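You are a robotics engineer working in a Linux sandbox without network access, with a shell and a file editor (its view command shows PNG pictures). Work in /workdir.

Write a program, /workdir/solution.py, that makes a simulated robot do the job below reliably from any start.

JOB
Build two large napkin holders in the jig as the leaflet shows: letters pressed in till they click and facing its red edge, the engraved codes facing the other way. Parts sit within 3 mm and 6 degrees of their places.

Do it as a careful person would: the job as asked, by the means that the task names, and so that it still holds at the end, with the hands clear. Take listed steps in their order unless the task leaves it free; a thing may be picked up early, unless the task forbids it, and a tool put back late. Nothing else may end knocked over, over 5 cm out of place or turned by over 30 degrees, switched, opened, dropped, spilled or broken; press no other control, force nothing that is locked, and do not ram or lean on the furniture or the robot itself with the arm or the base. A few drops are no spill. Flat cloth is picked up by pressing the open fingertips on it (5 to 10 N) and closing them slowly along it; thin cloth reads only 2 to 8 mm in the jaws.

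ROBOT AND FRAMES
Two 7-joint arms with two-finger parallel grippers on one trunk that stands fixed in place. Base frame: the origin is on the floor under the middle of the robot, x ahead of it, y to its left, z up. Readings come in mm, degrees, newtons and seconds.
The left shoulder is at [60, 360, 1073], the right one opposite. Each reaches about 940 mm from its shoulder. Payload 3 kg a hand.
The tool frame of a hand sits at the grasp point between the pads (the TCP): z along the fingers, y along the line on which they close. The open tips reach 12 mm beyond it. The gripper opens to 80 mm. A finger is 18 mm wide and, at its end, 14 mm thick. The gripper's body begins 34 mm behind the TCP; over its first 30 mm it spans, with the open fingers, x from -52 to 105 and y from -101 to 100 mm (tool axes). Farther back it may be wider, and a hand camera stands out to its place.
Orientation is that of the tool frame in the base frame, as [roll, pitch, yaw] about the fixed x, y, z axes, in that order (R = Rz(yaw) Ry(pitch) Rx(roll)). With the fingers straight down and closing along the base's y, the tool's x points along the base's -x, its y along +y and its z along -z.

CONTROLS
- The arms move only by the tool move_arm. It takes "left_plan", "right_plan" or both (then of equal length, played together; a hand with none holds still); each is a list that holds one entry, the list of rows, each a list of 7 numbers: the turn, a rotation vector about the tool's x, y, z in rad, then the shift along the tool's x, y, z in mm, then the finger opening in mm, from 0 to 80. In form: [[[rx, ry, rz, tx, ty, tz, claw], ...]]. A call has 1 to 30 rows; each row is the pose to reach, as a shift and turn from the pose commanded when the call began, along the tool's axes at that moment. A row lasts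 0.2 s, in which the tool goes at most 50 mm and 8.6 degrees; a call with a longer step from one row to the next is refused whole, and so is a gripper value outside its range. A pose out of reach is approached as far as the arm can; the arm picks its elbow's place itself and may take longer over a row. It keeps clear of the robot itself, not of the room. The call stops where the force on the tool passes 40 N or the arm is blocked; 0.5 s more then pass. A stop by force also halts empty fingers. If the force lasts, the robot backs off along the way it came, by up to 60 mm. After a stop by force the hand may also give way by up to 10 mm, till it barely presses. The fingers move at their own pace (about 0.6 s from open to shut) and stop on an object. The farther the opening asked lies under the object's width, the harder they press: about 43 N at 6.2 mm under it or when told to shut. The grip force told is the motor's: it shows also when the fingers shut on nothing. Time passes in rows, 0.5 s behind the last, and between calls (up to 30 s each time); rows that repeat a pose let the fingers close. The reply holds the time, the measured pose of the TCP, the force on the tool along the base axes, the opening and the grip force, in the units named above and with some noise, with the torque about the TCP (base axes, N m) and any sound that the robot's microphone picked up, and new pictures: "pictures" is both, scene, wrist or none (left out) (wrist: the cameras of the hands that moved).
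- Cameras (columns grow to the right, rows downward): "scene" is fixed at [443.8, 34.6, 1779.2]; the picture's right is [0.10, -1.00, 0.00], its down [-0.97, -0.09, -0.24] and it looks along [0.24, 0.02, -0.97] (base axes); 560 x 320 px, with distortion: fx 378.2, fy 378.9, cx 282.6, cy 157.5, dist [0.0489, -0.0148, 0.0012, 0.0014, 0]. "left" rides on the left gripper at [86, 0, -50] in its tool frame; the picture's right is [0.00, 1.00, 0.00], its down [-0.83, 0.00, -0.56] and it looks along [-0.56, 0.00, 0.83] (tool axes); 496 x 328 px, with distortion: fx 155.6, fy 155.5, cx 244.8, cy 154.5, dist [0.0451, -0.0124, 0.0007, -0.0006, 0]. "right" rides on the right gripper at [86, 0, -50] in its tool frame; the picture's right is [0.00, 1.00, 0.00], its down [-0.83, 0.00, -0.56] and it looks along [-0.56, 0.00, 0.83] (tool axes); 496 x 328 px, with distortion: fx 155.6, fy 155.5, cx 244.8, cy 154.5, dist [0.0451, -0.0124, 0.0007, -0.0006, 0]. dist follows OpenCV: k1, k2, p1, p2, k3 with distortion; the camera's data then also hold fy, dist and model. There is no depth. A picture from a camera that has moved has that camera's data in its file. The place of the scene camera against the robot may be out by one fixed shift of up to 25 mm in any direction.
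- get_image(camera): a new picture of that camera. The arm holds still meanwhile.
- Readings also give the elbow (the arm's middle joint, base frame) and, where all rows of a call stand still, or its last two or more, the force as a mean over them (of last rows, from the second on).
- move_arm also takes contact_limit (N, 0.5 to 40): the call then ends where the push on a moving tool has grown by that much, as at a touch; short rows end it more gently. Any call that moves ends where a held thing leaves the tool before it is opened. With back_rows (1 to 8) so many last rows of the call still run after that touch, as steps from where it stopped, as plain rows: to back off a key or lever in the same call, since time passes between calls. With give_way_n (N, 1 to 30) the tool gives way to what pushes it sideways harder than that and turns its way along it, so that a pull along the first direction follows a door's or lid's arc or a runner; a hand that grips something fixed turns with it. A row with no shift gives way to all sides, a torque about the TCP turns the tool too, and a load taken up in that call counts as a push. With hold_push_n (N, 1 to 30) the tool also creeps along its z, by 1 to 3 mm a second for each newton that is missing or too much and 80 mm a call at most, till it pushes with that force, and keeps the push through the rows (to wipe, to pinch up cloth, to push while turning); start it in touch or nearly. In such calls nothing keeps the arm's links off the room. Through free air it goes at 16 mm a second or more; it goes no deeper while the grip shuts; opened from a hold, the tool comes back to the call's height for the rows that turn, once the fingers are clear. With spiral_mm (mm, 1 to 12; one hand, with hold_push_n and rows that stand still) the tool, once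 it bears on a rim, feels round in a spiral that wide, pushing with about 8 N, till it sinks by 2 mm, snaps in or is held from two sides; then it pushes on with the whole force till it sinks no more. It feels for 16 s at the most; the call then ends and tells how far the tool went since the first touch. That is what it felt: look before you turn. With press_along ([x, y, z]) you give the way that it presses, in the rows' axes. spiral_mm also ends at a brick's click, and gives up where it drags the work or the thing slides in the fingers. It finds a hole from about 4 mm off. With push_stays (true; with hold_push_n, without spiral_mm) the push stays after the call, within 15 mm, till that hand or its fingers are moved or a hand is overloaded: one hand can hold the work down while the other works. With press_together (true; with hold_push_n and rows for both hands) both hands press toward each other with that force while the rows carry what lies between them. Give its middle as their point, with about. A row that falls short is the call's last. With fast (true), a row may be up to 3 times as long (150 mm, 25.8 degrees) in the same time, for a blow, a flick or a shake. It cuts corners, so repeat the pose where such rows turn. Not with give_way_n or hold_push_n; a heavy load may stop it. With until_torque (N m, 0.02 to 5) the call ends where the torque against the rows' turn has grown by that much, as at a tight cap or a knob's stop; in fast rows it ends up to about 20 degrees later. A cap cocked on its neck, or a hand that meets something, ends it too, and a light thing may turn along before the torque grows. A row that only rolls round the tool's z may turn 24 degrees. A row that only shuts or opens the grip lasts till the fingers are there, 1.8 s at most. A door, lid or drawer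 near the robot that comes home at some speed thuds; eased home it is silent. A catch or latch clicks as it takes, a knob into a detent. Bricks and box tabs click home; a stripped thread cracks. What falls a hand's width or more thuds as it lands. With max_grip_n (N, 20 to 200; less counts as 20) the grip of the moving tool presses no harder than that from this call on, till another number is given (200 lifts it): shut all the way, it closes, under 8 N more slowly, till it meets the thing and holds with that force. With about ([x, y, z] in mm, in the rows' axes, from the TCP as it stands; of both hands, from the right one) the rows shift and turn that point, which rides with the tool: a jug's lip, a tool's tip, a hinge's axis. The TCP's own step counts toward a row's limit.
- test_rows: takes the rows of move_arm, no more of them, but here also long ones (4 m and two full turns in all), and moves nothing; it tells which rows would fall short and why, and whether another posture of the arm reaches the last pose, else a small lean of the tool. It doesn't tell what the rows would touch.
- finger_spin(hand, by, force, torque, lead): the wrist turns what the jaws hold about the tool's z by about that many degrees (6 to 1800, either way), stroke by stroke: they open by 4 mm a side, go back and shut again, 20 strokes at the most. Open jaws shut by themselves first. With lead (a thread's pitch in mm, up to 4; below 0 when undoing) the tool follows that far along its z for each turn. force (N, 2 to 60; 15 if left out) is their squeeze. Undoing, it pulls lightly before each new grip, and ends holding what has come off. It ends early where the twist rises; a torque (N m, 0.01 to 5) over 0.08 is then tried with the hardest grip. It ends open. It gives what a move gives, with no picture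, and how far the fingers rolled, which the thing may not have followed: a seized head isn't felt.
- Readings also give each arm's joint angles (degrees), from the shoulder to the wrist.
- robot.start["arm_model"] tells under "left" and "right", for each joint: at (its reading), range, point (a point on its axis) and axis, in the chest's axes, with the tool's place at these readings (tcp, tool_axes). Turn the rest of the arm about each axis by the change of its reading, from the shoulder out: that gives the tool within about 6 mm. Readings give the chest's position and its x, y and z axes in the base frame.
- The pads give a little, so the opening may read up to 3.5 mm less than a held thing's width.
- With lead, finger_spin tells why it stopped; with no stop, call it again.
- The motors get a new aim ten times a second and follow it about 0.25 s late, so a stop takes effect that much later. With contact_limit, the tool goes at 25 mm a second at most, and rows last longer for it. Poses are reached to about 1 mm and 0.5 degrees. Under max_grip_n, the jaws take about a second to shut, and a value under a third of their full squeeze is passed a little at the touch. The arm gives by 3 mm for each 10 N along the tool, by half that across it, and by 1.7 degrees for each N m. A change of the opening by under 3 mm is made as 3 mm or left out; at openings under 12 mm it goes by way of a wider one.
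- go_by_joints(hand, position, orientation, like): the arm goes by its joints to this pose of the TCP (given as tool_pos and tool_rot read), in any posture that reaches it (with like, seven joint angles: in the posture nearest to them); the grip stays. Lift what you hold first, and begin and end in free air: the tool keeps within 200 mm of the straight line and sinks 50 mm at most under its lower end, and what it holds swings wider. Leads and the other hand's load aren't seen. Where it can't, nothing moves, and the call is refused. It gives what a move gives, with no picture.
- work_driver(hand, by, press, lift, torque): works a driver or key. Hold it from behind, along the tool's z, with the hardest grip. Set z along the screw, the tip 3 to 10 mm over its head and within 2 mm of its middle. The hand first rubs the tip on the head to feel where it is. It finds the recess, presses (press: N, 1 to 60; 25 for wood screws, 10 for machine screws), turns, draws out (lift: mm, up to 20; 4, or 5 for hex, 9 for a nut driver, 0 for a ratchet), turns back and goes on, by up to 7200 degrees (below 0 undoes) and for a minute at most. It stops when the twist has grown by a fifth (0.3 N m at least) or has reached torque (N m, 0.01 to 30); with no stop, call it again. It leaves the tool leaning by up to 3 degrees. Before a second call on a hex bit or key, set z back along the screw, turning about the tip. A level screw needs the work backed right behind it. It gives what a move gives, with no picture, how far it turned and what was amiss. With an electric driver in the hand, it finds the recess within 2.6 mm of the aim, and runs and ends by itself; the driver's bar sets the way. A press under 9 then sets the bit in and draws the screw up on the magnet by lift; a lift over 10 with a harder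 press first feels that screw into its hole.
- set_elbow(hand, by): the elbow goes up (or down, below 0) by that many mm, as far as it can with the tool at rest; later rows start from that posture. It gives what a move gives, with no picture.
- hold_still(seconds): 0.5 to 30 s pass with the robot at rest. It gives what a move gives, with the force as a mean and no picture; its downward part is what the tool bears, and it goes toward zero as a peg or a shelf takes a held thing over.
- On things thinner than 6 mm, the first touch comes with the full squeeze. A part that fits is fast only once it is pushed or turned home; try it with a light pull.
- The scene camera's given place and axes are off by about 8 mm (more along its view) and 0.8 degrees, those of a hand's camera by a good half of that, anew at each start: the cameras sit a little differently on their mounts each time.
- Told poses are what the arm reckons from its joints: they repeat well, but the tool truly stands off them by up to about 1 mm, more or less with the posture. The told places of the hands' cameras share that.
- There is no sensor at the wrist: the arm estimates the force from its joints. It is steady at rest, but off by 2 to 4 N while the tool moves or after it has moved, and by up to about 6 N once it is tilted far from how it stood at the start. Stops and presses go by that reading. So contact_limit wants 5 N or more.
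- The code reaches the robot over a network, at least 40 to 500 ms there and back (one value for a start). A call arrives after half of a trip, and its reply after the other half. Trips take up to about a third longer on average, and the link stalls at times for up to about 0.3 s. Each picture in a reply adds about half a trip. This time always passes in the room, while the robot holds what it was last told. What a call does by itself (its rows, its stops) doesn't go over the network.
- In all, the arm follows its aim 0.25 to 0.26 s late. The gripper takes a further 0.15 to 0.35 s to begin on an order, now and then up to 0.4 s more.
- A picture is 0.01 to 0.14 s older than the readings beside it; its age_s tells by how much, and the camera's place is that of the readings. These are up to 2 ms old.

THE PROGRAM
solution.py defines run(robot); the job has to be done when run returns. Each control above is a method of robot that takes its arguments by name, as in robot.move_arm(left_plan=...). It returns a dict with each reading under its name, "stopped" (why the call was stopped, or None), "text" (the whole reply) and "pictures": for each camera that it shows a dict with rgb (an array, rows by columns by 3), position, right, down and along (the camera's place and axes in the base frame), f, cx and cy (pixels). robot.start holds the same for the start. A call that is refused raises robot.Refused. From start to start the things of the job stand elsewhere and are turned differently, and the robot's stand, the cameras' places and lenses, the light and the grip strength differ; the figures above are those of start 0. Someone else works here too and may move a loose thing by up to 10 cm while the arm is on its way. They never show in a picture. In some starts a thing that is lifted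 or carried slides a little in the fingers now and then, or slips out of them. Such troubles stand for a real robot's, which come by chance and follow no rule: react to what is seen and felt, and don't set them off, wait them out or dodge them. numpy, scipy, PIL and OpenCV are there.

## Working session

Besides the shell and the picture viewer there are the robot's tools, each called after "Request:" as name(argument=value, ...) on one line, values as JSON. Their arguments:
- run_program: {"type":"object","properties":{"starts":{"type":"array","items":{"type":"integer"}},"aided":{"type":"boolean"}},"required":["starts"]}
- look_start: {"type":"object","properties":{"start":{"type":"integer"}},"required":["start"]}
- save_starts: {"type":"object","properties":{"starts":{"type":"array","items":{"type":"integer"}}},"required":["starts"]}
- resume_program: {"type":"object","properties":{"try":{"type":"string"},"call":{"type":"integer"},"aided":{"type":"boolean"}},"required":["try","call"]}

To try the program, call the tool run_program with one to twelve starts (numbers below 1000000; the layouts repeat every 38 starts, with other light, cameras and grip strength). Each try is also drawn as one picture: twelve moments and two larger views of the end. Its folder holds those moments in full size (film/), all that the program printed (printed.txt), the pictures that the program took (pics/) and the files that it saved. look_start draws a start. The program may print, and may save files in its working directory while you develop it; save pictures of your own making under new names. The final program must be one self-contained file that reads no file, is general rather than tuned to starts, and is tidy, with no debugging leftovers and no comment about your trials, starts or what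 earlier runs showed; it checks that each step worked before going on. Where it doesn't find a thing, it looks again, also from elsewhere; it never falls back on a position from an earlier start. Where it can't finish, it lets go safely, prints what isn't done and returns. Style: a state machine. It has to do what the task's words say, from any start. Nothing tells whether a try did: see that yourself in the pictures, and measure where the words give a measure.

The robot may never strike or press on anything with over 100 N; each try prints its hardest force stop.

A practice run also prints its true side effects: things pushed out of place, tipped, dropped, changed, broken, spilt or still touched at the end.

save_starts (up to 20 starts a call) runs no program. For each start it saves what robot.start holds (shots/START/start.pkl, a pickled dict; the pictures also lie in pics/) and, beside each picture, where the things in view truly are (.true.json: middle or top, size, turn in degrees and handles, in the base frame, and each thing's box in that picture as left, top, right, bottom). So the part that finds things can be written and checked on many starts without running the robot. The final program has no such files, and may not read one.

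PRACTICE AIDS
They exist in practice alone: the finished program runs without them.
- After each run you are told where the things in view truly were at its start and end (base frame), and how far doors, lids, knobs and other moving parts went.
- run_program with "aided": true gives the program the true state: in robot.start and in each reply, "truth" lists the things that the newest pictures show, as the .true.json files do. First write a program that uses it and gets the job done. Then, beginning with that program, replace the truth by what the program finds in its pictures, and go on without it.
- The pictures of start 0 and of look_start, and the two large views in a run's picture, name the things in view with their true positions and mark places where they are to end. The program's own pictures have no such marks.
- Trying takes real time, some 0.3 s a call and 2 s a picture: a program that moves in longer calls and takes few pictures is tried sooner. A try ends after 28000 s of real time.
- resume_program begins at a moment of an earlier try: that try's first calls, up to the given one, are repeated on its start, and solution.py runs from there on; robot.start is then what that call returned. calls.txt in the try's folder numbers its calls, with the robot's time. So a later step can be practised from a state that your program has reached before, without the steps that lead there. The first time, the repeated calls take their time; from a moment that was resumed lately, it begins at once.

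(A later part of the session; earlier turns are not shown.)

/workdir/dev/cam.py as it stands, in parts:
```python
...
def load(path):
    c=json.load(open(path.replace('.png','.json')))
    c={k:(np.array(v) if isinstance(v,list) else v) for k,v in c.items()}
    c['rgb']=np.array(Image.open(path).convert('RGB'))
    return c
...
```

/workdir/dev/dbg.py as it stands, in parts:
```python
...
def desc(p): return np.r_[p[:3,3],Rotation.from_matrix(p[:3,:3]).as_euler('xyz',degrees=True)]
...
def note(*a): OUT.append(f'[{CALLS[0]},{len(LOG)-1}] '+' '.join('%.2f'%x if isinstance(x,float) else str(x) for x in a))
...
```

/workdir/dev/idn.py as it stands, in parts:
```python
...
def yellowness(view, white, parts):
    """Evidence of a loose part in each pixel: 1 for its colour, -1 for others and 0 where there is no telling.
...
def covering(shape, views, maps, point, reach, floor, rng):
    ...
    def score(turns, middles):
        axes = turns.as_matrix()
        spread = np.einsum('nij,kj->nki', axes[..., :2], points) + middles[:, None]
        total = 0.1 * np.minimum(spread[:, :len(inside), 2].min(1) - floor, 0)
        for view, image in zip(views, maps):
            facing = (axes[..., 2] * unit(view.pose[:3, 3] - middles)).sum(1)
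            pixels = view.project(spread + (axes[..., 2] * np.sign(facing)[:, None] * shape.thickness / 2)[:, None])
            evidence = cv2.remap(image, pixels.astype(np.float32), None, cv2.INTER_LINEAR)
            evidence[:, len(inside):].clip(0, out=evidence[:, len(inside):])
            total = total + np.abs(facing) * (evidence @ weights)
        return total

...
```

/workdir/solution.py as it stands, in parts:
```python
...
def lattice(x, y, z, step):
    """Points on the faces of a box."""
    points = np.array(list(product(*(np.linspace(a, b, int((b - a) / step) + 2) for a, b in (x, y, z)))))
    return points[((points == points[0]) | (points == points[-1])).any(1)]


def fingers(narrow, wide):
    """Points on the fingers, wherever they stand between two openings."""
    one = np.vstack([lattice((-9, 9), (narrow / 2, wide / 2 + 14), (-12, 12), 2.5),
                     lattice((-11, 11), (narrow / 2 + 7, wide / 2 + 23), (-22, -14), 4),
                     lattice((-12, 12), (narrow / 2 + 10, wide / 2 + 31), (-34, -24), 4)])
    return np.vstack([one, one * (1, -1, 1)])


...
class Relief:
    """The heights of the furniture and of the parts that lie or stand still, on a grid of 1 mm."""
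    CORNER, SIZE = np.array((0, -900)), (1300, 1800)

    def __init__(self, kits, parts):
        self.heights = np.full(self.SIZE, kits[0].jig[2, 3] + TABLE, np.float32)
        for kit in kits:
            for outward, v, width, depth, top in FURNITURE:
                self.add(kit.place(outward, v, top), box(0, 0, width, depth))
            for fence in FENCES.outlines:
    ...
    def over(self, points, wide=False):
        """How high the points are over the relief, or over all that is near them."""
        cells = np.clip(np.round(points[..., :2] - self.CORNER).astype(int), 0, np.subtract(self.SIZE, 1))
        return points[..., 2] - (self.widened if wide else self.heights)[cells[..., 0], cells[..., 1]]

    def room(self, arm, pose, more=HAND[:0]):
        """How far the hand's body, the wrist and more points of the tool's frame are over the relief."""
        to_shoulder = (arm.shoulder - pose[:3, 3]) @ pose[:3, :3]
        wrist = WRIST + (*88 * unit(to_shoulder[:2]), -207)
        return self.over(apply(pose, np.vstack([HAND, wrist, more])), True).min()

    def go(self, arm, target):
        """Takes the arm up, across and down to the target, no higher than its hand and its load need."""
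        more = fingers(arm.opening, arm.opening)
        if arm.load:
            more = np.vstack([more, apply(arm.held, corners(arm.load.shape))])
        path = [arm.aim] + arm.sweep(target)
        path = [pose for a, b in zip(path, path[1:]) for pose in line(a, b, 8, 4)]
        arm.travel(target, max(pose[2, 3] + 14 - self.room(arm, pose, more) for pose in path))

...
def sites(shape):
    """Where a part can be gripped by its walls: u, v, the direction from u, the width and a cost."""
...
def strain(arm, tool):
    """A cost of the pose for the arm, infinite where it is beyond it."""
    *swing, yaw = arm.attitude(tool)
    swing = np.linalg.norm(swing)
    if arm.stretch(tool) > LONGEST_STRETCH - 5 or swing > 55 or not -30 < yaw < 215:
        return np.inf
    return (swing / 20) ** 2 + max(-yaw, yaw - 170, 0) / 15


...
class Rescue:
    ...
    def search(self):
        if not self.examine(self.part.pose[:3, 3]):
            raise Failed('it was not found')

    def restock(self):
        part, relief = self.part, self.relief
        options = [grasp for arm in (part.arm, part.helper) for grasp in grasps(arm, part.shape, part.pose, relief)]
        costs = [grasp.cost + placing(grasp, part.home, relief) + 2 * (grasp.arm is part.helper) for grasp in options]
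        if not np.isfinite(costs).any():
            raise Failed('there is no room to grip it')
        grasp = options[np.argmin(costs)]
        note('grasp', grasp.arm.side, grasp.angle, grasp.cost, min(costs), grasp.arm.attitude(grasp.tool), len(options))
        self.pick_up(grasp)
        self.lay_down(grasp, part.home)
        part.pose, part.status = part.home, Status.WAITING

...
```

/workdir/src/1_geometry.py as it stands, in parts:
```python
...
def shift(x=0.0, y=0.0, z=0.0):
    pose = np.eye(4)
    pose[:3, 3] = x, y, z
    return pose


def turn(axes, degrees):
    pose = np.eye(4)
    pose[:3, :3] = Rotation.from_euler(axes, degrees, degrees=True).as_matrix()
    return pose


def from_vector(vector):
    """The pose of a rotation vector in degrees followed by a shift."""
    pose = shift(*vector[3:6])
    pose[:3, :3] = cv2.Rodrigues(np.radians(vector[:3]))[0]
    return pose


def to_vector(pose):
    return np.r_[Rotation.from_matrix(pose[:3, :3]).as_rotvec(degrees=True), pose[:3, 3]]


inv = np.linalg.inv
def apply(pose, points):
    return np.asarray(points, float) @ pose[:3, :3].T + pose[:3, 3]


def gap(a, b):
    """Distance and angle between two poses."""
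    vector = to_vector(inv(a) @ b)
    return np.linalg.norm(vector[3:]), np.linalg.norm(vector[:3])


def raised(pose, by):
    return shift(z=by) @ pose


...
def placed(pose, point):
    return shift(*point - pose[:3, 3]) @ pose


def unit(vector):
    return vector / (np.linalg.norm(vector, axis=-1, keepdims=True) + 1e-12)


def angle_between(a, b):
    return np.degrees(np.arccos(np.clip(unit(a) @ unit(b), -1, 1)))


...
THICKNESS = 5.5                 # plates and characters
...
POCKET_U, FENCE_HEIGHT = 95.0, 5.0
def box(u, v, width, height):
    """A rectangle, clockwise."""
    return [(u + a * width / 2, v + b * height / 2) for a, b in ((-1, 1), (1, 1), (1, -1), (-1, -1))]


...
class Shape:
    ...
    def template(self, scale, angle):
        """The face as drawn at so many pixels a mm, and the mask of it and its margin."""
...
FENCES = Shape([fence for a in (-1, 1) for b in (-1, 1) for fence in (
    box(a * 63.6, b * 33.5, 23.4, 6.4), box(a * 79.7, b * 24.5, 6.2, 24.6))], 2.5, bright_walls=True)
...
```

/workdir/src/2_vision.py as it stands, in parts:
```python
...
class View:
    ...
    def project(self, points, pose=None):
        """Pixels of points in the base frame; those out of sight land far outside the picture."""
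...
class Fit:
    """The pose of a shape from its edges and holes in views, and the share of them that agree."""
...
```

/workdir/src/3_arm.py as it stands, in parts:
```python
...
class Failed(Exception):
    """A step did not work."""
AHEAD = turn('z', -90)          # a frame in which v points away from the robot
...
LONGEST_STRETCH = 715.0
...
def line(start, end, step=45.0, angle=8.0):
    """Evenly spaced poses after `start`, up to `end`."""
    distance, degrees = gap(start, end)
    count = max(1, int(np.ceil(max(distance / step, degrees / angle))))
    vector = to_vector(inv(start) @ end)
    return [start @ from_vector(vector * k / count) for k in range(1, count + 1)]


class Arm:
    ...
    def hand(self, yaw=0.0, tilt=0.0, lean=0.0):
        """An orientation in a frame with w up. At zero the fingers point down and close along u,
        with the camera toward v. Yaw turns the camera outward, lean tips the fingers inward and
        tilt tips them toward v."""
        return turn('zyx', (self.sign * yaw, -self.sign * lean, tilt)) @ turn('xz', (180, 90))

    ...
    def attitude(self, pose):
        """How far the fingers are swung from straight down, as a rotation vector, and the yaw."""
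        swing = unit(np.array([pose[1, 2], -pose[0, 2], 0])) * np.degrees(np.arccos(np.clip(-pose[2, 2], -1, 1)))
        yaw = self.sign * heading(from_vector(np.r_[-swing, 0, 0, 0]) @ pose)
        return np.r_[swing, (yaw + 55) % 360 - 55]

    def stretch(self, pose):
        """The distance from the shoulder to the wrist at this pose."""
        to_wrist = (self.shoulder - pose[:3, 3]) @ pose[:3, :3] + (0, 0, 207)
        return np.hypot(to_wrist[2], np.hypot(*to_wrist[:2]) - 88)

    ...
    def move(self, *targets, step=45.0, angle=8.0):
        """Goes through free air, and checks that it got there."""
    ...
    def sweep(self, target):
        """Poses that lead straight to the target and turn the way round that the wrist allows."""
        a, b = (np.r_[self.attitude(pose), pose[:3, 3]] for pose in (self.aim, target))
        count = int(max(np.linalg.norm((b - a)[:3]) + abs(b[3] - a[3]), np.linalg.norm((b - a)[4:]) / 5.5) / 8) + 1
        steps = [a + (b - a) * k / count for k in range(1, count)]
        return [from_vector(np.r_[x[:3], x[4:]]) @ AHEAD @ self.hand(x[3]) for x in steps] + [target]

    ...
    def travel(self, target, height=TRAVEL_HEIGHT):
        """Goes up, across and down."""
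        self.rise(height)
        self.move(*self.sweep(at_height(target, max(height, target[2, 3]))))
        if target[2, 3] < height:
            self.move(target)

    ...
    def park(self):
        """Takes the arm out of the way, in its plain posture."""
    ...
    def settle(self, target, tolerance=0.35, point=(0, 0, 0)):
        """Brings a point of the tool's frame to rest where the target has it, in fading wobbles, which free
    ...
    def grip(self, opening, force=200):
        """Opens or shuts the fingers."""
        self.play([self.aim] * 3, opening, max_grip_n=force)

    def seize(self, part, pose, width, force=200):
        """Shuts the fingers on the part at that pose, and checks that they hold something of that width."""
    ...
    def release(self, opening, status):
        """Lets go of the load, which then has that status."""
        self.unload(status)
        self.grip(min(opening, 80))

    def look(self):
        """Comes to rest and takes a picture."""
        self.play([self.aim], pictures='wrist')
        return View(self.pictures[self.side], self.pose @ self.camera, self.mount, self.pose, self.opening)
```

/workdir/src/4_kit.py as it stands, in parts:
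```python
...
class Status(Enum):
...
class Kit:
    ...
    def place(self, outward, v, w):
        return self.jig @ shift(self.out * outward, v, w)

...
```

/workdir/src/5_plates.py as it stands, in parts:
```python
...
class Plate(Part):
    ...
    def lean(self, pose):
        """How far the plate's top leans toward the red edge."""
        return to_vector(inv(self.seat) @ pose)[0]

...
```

View /workdir/v/a.png

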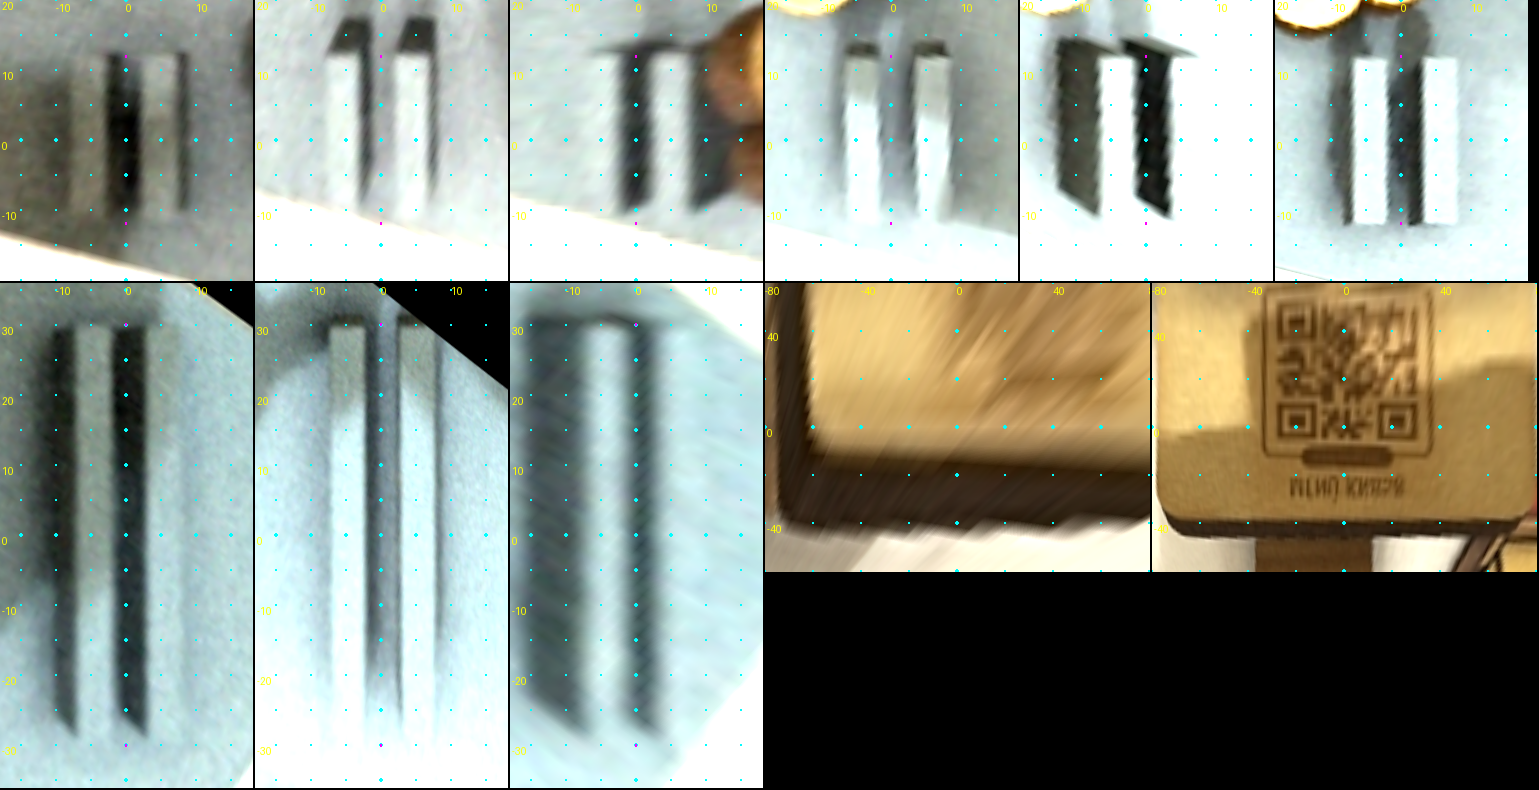

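```bash
cd /workdir; cp -r src src_075; cat > src/7_rescue.py <<'E'


# ---------------------------------------------------------------- room for the hands

TABLE, TABLE_EDGE = -8.0, -280.0                # w and v in the jig's frame
FURNITURE = (                   # on either side: outward, v, width, depth, top
    (95, 0, 190, 104, 0),               # the jig
    (105, -152, 155, 130, -2),          # the tray
    (315, -200.5, 105, 40, 5.5),        # the foot's stand
    (315, -110.5, 130, 45, 18),         # the rack
    (315, 22.5, 95, 85, 46),            # the block
    (100, 240, 200, 200, 250),          # the leaflet
    (650, 0, 380, 600, 100))            # other people's things


def lattice(x, y, z, step):
    """Points on the faces of a box."""
    points = np.array(list(product(*(np.linspace(a, b, int((b - a) / step) + 2) for a, b in (x, y, z)))))
    return points[((points == points[0]) | (points == points[-1])).any(1)]


@cache
def fingers(narrow, wide):
    """Points on the fingers, wherever they stand between two openings."""
    one = np.vstack([lattice((-9, 9), (narrow / 2, wide / 2 + 14), (-12, 12), 2.5),
                     lattice((-11, 11), (narrow / 2 + 7, wide / 2 + 23), (-22, -14), 4),
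                     lattice((-12, 12), (narrow / 2 + 10, wide / 2 + 31), (-34, -24), 4)])
    return np.vstack([one, one * (1, -1, 1)])


HAND = np.vstack([lattice(*sides, 9) for sides in (
    ((-22, 22), (-101, 101), (-50, -34)), ((-31, 31), (-101, 101), (-107, -55)), ((-52, -29), (-17, 17), (-81, -44)),
    ((80, 100), (-12, 12), (-83, -49)), ((30, 111), (-12, 12), (-78, -62)), ((-38, 38), (-38, 38), (-260, -110)))])
WRIST = lattice((-48, 48), (-48, 48), (-48, 48), 9)


class Relief:
    """The heights of the furniture and of the parts that lie or stand still, on a grid of 1 mm."""
    CORNER, SIZE = np.array((0, -900)), (1300, 1800)

    def __init__(self, kits, parts):
        self.heights = np.zeros(self.SIZE, np.float32)
        self.add(kits[0].place(0, TABLE_EDGE + 400, TABLE), box(0, 0, 1800, 800))
        for kit in kits:
            for outward, v, width, depth, top in FURNITURE:
                self.add(kit.place(outward, v, top), box(0, 0, width, depth))
            for fence in FENCES.outlines:
                self.add(raised(kit.pocket, FENCE_HEIGHT), fence)
            for character in kit.characters:
                u, v, _ = np.subtract(*character.glyph.pins)
                self.add(character.rails @ shift(0, 0, -THICKNESS) @ turn('z', np.degrees(np.arctan2(v, u))), box(0, 0, np.hypot(u, v), 15))
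        for part in parts:
            self.add(part.pose, part.shape.outlines[0], part.shape.thickness)
        self.widened = cv2.dilate(self.heights, np.ones((15, 15)))

    def add(self, pose, outline, thickness=0.0):
        faces = [apply(pose, [(u, v, w) for u, v in outline]) for w in (0, -thickness)]
        cells = [np.round(face[:, :2] - self.CORNER).astype(np.int32)[:, ::-1] for face in faces]
        normal, top = pose[:3, 2], np.vstack(faces)[:, 2].max()
        steep = abs(normal[2]) < 0.4
        mask = np.zeros(self.SIZE, np.uint8)
        for polygon in [cv2.convexHull(np.vstack(cells))] if steep else cells:
            cv2.fillPoly(mask, [polygon], 1)
        x, y = np.nonzero(mask)
        if not steep:
            origin = faces[int(normal[2] < 0)][0]
            top = np.minimum(top, origin[2] - (np.c_[x, y] + self.CORNER - origin[:2]) @ normal[:2] / normal[2])
        self.heights[x, y] = np.maximum(self.heights[x, y], top)

    def over(self, points, wide=False):
        """How high the points are over the relief, or over all that is near them."""
        cells = np.clip(np.round(points[..., :2] - self.CORNER).astype(int), 0, np.subtract(self.SIZE, 1))
        return points[..., 2] - (self.widened if wide else self.heights)[cells[..., 0], cells[..., 1]]

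    def under(self, points):
        """The points of the relief that lie under these."""
        return points - self.over(points)[..., None] * UP

    def room(self, arm, pose, more=HAND[:0]):
        """How far the hand's body, the wrist and more points of the tool's frame are over the relief."""
        to_shoulder = (arm.shoulder - pose[:3, 3]) @ pose[:3, :3]
        wrist = WRIST + (*88 * unit(to_shoulder[:2]), -207)
        return self.over(apply(pose, np.vstack([HAND, wrist, more])), True).min()

    def go(self, arm, target):
        """Takes the arm up, across and down to the target, no higher than its hand and its load need."""
        more = fingers(round(arm.opening), round(arm.opening))
        if arm.load:
            more = np.vstack([more, apply(arm.held, arm.load.body)])
        path = [arm.aim] + arm.sweep(target)
        path = [pose for a, b in zip(path, path[1:]) for pose in line(a, b, 8, 4)]
        arm.travel(target, max(pose[2, 3] + 14 - self.room(arm, pose, more) for pose in path))

    def viewpoints(self, arm, point, distance, count, normal):
        """Poses from which the arm's camera sees the point: along the normal, and then from different sides."""
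        options = []
        for farther, *angles in product((1, 1.35, 1.8), (0, 60, 120, 180), range(-25, 56, 10), (-15, 0, 15, 30)):
            pose = arm.facing(shift(*point) @ AHEAD, distance * farther, *angles)
            ray = apply(pose, arm.camera[:3, 3]) - point
            if (arm.stretch(pose) < LONGEST_STRETCH - 15 and self.over(point + 4 * UP + np.linspace(0.1, 1, 60)[:, None] * ray).min() > 0
                    and self.room(arm, pose, fingers(80, 80)) > 15):
                slant = min(angle_between(ray, normal), angle_between(ray, -normal))
                options.append((pose, ray, angles[0], slant + 50 * farther + 0.3 * np.linalg.norm(arm.attitude(pose)[:3])))
        chosen = []

        def cost(option):
            _, ray, yaw, own = option
            crowding = sum(max(40 - angle_between(ray, other[1]), 0) for other in chosen)
            return own + 2.5 * crowding + 0.08 * abs(yaw - (chosen[-1][2] if chosen else 0))

        while options and len(chosen) < count:
            chosen.append(min(options, key=cost))
        return [option[0] for option in chosen]


# ---------------------------------------------------------------- finding a part that has gone astray

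def covering(shape, views, maps, point, reach, floor, rng):
    """Poses near the point and above the floor at which the shape covers the most evidence in the views."""
    scale = 5 / np.sqrt(shape.half.prod())
    face = shape.template(scale, 0)[0]
    inside = (np.argwhere(face > 0.6) - np.array(face.shape) // 2)[:, ::-1] * (1, -1) / scale
    rim = (shape.points + np.cross(UP, shape.tangents) * 0.6 / scale)[::len(shape.points) // 20, :2]
    n = len(inside)

    def score(turns, middles):
        axes = turns.as_matrix()
        points = np.einsum('nij,kj->nki', axes[..., :2], np.vstack([inside, rim])) + middles[:, None]
        total = 0.1 * np.minimum(points[:, :n, 2].min(1) - floor, 0)
        for view, image in zip(views, maps):
            facing = (axes[..., 2] * unit(view.pose[:3, 3] - middles)).sum(1)
            pixels = view.project(points + (axes[..., 2] * np.sign(facing)[:, None] * shape.thickness / 2)[:, None])
            evidence = cv2.remap(image, pixels.astype(np.float32), None, cv2.INTER_LINEAR)
            total += np.abs(facing) * (evidence[:, :n].mean(1) - 0.3 * np.maximum(evidence[:, n:], 0).mean(1))
        return total

    turns, middles = Rotation.random(20000, random_state=rng), point + rng.uniform(-1, 1, (20000, 3)) * (reach, reach, 0.6 * reach)
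    scores = score(turns, middles)
    for count, size in zip(np.geomspace(1500, 80, 70).astype(int), np.geomspace(1, 0.08, 70)):
        best = np.argsort(-scores)[:count]
        turns, middles, scores = turns[best], middles[best], scores[best]
        new = Rotation.from_rotvec(rng.normal(0, 0.25 * size, (count, 3))) * turns, middles + rng.normal(0, 0.7 * size / scale, (count, 3))
        gains = score(*new)
        better = (gains > scores)[:, None]
        turns = Rotation.from_quat(np.where(better, new[0].as_quat(), turns.as_quat()))
        middles, scores = np.where(better, new[1], middles), np.maximum(gains, scores)
    poses = []
    for k in np.argsort(-scores):
        pose = from_vector(np.r_[turns[k].as_rotvec(degrees=True), middles[k]]) @ shift(0, 0, shape.thickness / 2)
        if scores[k] > 0.05 and all(gap(pose, other)[1] > 20 or gap(pose, other)[0] > shape.half.min() for other in poses):
            poses.append(pose)
    return poses[:4]


class Search:
    """Finds the pose of a part, whichever way it lies."""

    def __init__(self, part, kits, others):
        self.part, self.kits, self.others = part, kits, others
        self.relief = Relief(kits, others)
        self.size = part.shape.half.max()
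        self.rng = np.random.default_rng(part.failures)

    def run(self):
        for point in self.leads():
            if self.examine(point):
                return
        raise Failed('it was not found')

    def look_at(self, point, distance, count, normal=UP):
        kit = min(self.kits, key=lambda kit: np.linalg.norm(point - kit.arm.shoulder))
        kit.helper.park()
        views = []
        for pose in self.relief.viewpoints(kit.arm, point, distance, count, normal):
            if kit.arm.reaches(pose):
                self.relief.go(kit.arm, pose)
                kit.arm.grip(80)
                views.append(kit.arm.look())
        return views

    def evidence(self, view):
        """For each pixel 1 for the colour of the parts, -1 for others, and 0 where a known part may explain it."""
        known = np.zeros_like(view.free)
        for part in self.others:
            for w in (0, -part.shape.thickness):
                outline = view.project(apply(part.pose, [(u, v, w) for u, v in part.shape.outlines[0]]))
                if (outline[:, 0] > -900).any():
                    cv2.fillPoly(known, [np.round(outline[outline[:, 0] > -900]).astype(np.int32)], 1)
        return np.minimum(2 * view.yellowness() - 1, 1 - cv2.dilate(known, np.ones((7, 7)))).astype(np.float32) * view.free

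    def leads(self):
        """Points at which the part may lie: where it was left, then what shows near there, then on the whole table."""
        last = self.part.pose[:3, 3]
        if self.relief.over(last) < 20:
            yield last
        u, v = np.meshgrid(np.arange(-430, 431, 3), np.arange(TABLE_EDGE + 6, 130, 3))
        ground = self.relief.under(apply(self.kits[0].jig, np.dstack([u, v, 0 * u]))) + 6 * UP
        worth = np.exp(-np.linalg.norm((ground - last)[..., :2], axis=2) / 250)
        near = apply(inv(self.kits[0].jig), last)
        spots = [self.kits[0].jig @ shift(near[0] + u, np.clip(near[1], -200, -80), 0) for u in (-50, 50)]
        everywhere = [kit.place(outward, v, 0) for kit in self.kits for outward, v in ((100, -160), (100, 10), (280, -40), (280, -190))]
        found = np.zeros(worth.shape, np.float32)
        for places in (spots, everywhere):
            for view in [view for place in places for view in self.look_at(place[:3, 3], 210, 2)]:
                found += cv2.remap(np.maximum(self.evidence(view), 0), view.project(ground).astype(np.float32), None, cv2.INTER_LINEAR)
            for _ in range(4):
                merit = np.sqrt(cv2.GaussianBlur(found, (0, 0), self.size / 6)) * worth
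                peak = np.unravel_index(merit.argmax(), merit.shape)
                note('lead', apply(inv(self.kits[0].jig), ground[peak]), merit[peak])
                worth *= np.linalg.norm((ground - ground[peak])[..., :2], axis=2) > self.size + 12
                yield ground[peak]

    def examine(self, point):
        """Looks closely at a point, and again from where the part's face shows. True if the part is there."""
        part, views, normal = self.part, [], UP
        for _ in range(2):
            views += self.look_at(point, 85 + 1.4 * self.size, 3, normal)
            fit = self.identify(views, point)
            if not fit:
                return False
            note('examine', part.name, desc(inv(part.home) @ fit.pose), fit.share, len(fit.marks))
            if fit.share > 0.8 and len(fit.marks) > 1:
                break
            point, normal = fit.pose[:3, 3], fit.pose[:3, 2]
        if fit.share > 0.55:
            part.pose = fit.pose
        return fit.share > 0.55

    def identify(self, views, point):
        """The best fit of the part near the point, either way round, if there is any."""
        part, shape = self.part, self.part.shape

        def fitted(pose):
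            return Fit(shape, [view for view in views if abs(view.facing(shape, pose)) > 0.3] or views, pose, (8, 8, 8, 3, 3, 3))

        def merit(fit):
            return fit.share + 0.01 * fit.holes + part.signs(fit.pose, views) - gap(fit.pose, part.home)[1] / 1e4

        floor = self.kits[0].jig[2, 3] + TABLE
        poses = covering(shape, views, [self.evidence(view) for view in views], point, 10 + self.size / 2, floor, self.rng)
        if not poses:
            return None
        pose = max(map(fitted, poses), key=lambda fit: fit.share).pose
        return max((fitted(pose @ side @ turn('z', angle)) for side in (np.eye(4), shape.flip) for angle in (0, 180)), key=merit)


# ---------------------------------------------------------------- taking it back

BENCHES = ((222, -222), (0, -222), (222, -170), (105, -152), (95, -10), (315, 15))      # outward, v
LAYING_ANGLES = list(product(range(0, 181, 45), range(-56, 65, 4), (0, -20, 20)))


@dataclass
class Grasp:
    """The tool's pose, the part's pose in its frame and the width between the fingers."""
    cost: float
    arm: Arm
    tool: np.ndarray
    held: np.ndarray
    width: float

    @property
    def fingers(self):
        return fingers(round(self.width + 2), round(self.width + 11))


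def strain(arm, tool):
    """A cost of the pose for the arm, infinite where it is beyond it."""
    if arm.stretch(tool) > LONGEST_STRETCH - 3:
        return np.inf
    *swing, yaw = arm.attitude(tool)
    swing = np.linalg.norm(swing)
    return (swing / 20) ** 2 + max(-yaw, yaw - 170, 0) / 15 if swing < 66 and -30 < yaw < 215 else np.inf


class Restock:
    """One move of a part toward its home: right there, or to a bench where it lies better."""

    def __init__(self, part, kits, others):
        self.part, self.relief = part, Relief(kits, others)
        self.benches = [self.relief.under(kit.place(*bench, 0)[:3, 3]) for kit in kits for bench in BENCHES]
        self.rng = np.random.default_rng(part.failures)

    def grasps(self, arm):
        """The ways in which the arm can grip the part from above."""
        for site, width, cost in self.part.sites():
            centre, axis = (self.part.pose @ site)[:3, [3, 0]].T
            slope = np.clip(np.degrees(np.arcsin(axis[2])), -10, 10)
            gripped = placed(from_vector(np.r_[-slope * unit(np.cross(axis, UP)), 0, 0, 0]) @ self.part.pose @ site, centre)
            for y, tilt in product((gripped[:3, 0], -gripped[:3, 0]), range(-56, 57, 8)):
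                frame, down = shift(*centre), unit(y * y[2] - UP)
                frame[:3, :3] = np.c_[np.cross(y, down), y, down]
                frame = frame @ turn('y', tilt)
                effort = cost + abs(slope) / 4 + strain(arm, frame) + self.rng.normal(0, self.part.failures)
                for aside, depth in product((0, -3, 3, -6, 6), (2.5, 6)) if np.isfinite(effort) else ():
                    grasp = Grasp(effort + abs(aside) / 3, arm, frame @ shift(aside, 0, depth - 12), gripped @ inv(site), width)
                    if self.lower(grasp, gripped):
                        yield grasp

    def lower(self, grasp, site):
        """Sets the grasp as deep as there is room, and rates it. True if the pads then hold the part."""
        lift = max(-0.4 - self.relief.over(apply(grasp.tool, grasp.fingers)).min(), 0)
        grasp.tool = raised(grasp.tool, lift)
        grasp.held = inv(grasp.tool) @ grasp.held
        patch = apply(inv(grasp.tool) @ site, list(product((0,), (-2.2, 0, 2.2), np.linspace(-2.2, 2.2, 5))))
        covered = ((np.abs(patch[:, 0]) < 9) & (patch[:, 2] < 11.6)).mean()
        x, y, z = np.abs(apply(grasp.held, self.part.body) - (0, 0, -11)).T
        if covered < 0.35 or ((x < 10) & (z < 24) & (y > grasp.width / 2 + 3) & (y < grasp.width / 2 + 21)).any():
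            return False
        room = self.relief.room(grasp.arm, grasp.tool)
        grasp.cost += 12 * (1 - covered) + max(15 - room, 0) / 3
        return room > 3 and np.isfinite(strain(grasp.arm, grasp.tool))

    def placing(self, grasp, target):
        """The cost of laying the part at the target with that grasp, and the pose from which it is let go."""
        tool = target @ inv(grasp.held)
        cost = strain(grasp.arm, tool)
        if np.isfinite(cost):
            drop = max(-self.relief.over(apply(tool, grasp.fingers)).min(), 0)
            room = self.relief.room(grasp.arm, raised(tool, drop))
            if drop < 2.5 and room > 3:
                return cost + 3 * drop + max(15 - room, 0) / 3, raised(target, drop)
        return np.inf, target

    def benching(self, grasp, orientation):
        """The cheapest way to lay the part on a bench in that orientation, in the form of `placing`."""
        part, options = self.part, [(np.inf, None)]
        for bench in self.benches:
            target = placed(orientation, bench)
            heights = self.relief.over(apply(target, part.body))
            level = np.abs(self.relief.under(apply(target, part.footing(orientation)))[:, 2] - bench[2]).max() < 2
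            if level and heights.min() > apply(orientation, part.body)[:, 2].min() - orientation[2, 3] - 2:
                cost, target = self.placing(grasp, raised(target, -heights.min()))
                options.append((cost + np.linalg.norm(bench - part.pose[:3, 3]) / 60, target))
        return min(options, key=lambda option: option[0])

    def moves(self, grasps):
        """The moves that can be made with these grasps, best first: the grasp, the target and whether that is the goal."""
        part, queue = self.part, []
        hands = {arm: np.array([AHEAD @ arm.hand(*angles) for angles in LAYING_ANGLES]) for arm in (part.arm, part.helper)}
        swings = np.array([(tilt ** 2 + lean ** 2) / 20 ** 2 for _, tilt, lean in LAYING_ANGLES])
        for grasp in grasps:
            for cost, goal in part.goals(grasp.arm):
                queue.append((grasp.cost + cost, grasp.cost + cost, grasp, goal, self.placing))
            poses = hands[grasp.arm] @ grasp.held
            costs = grasp.cost + part.remaining(poses)
            queue += [(costs[k] + swings[k], costs[k], grasp, poses[k], self.benching) for k in np.flatnonzero(np.isfinite(costs))]
        ready = []
        for least, cost, grasp, pose, method in sorted(queue, key=lambda entry: entry[0]):
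            while ready and ready[-1][0] < least + 4:
                yield ready.pop()[1:]
            more, target = method(grasp, pose)
            if np.isfinite(more):
                ready = sorted(ready + [(cost + more, grasp, target, method == self.placing)], key=lambda entry: -entry[0])
        yield from (entry[1:] for entry in ready[::-1])

    def run(self):
        """Makes the best move that is within reach. A part that can be fitted from there stays in the hand."""
        part = self.part
        for grasp, target, final in islice(self.moves([grasp for arm in (part.arm, part.helper) for grasp in self.grasps(arm)]), 40):
            if grasp.arm.reaches(grasp.tool, target @ inv(grasp.held)):
                break
        else:
            raise Failed('there is no room to grip it')
        note('move', grasp.arm.side, grasp.width, grasp.cost, grasp.arm.attitude(grasp.tool), grasp.arm.attitude(target @ inv(grasp.held)), desc(inv(part.kit.jig) @ target), final)
        self.pick_up(grasp)
        if final and isinstance(part, Foot):
            self.relief.go(grasp.arm, raised(target, 25) @ inv(grasp.held))
        else:
            self.lay_down(grasp.arm, target)

    def put_aside(self, arm):
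        """Lays down the part that the arm holds: as well as can be, else straight under the hand."""
        pose = arm.aim @ arm.held
        under = raised(pose, -self.relief.over(apply(pose, self.part.body)).min())
        moves = islice(self.moves([Grasp(0, arm, arm.aim, arm.held, arm.opening)]), 20)
        self.lay_down(arm, next((target for _, target, _ in moves if arm.reaches(target @ inv(arm.held))), under))

    def pick_up(self, grasp):
        arm, part, above = grasp.arm, self.part, raised(grasp.tool, 3)
        (part.helper if arm is part.arm else part.arm).park()
        arm.grip(min(grasp.width + 11, 80))
        self.relief.go(arm, raised(above, 20))
        arm.move(above, step=8)
        arm.settle(above, 0.5)
        arm.lean(shift(0, 0, -3) @ arm.aim)
        arm.seize(part, grasp.tool @ grasp.held, grasp.width, part.grip_force, 0.3 * grasp.width)
        arm.move(raised(arm.aim, 16), step=4)
        fit = Fit(part.shape, [arm.look()], arm.pose @ arm.held, (3, 3, 8, 3, 3, 1.5), 6)
        note('in hand', to_vector(inv(arm.pose @ arm.held) @ fit.pose), fit.share)
        if fit.share > 0.7:
            arm.held = inv(arm.pose) @ fit.pose

    def lay_down(self, arm, target):
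        tool = target @ inv(arm.held)
        self.relief.go(arm, raised(tool, 9))
        arm.settle(raised(tool, 9), 0.4)
        height = (arm.lean(raised(arm.aim, -9), 1) - tool)[2, 3]
        note('laid', height, arm.force)
        arm.release(arm.opening + 12, Status.ASTRAY)
        arm.move(raised(arm.aim, 35), step=8)
E
grep -n "back_off\|put_back\|LIGHT_GRIP" src/*.py | head -30
```

```text
src/4_kit.py:143:    def back_off(self):
src/6_chars.py:45:LIGHT_GRIP = 20
src/6_chars.py:92:        arm.seize(self, place, glyph.width, LIGHT_GRIP)
src/6_chars.py:96:    def put_back(self):
src/6_chars.py:145:            arm.grip(0, LIGHT_GRIP if self.glyph.beside else 200)
src/6_chars.py:165:        self.back_off()
src/6_chars.py:222:    def back_off(self):
src/6_chars.py:226:            return super().back_off()
src/8_job.py:100:        part.back_off()
src/8_job.py:103:                part.put_back()
```

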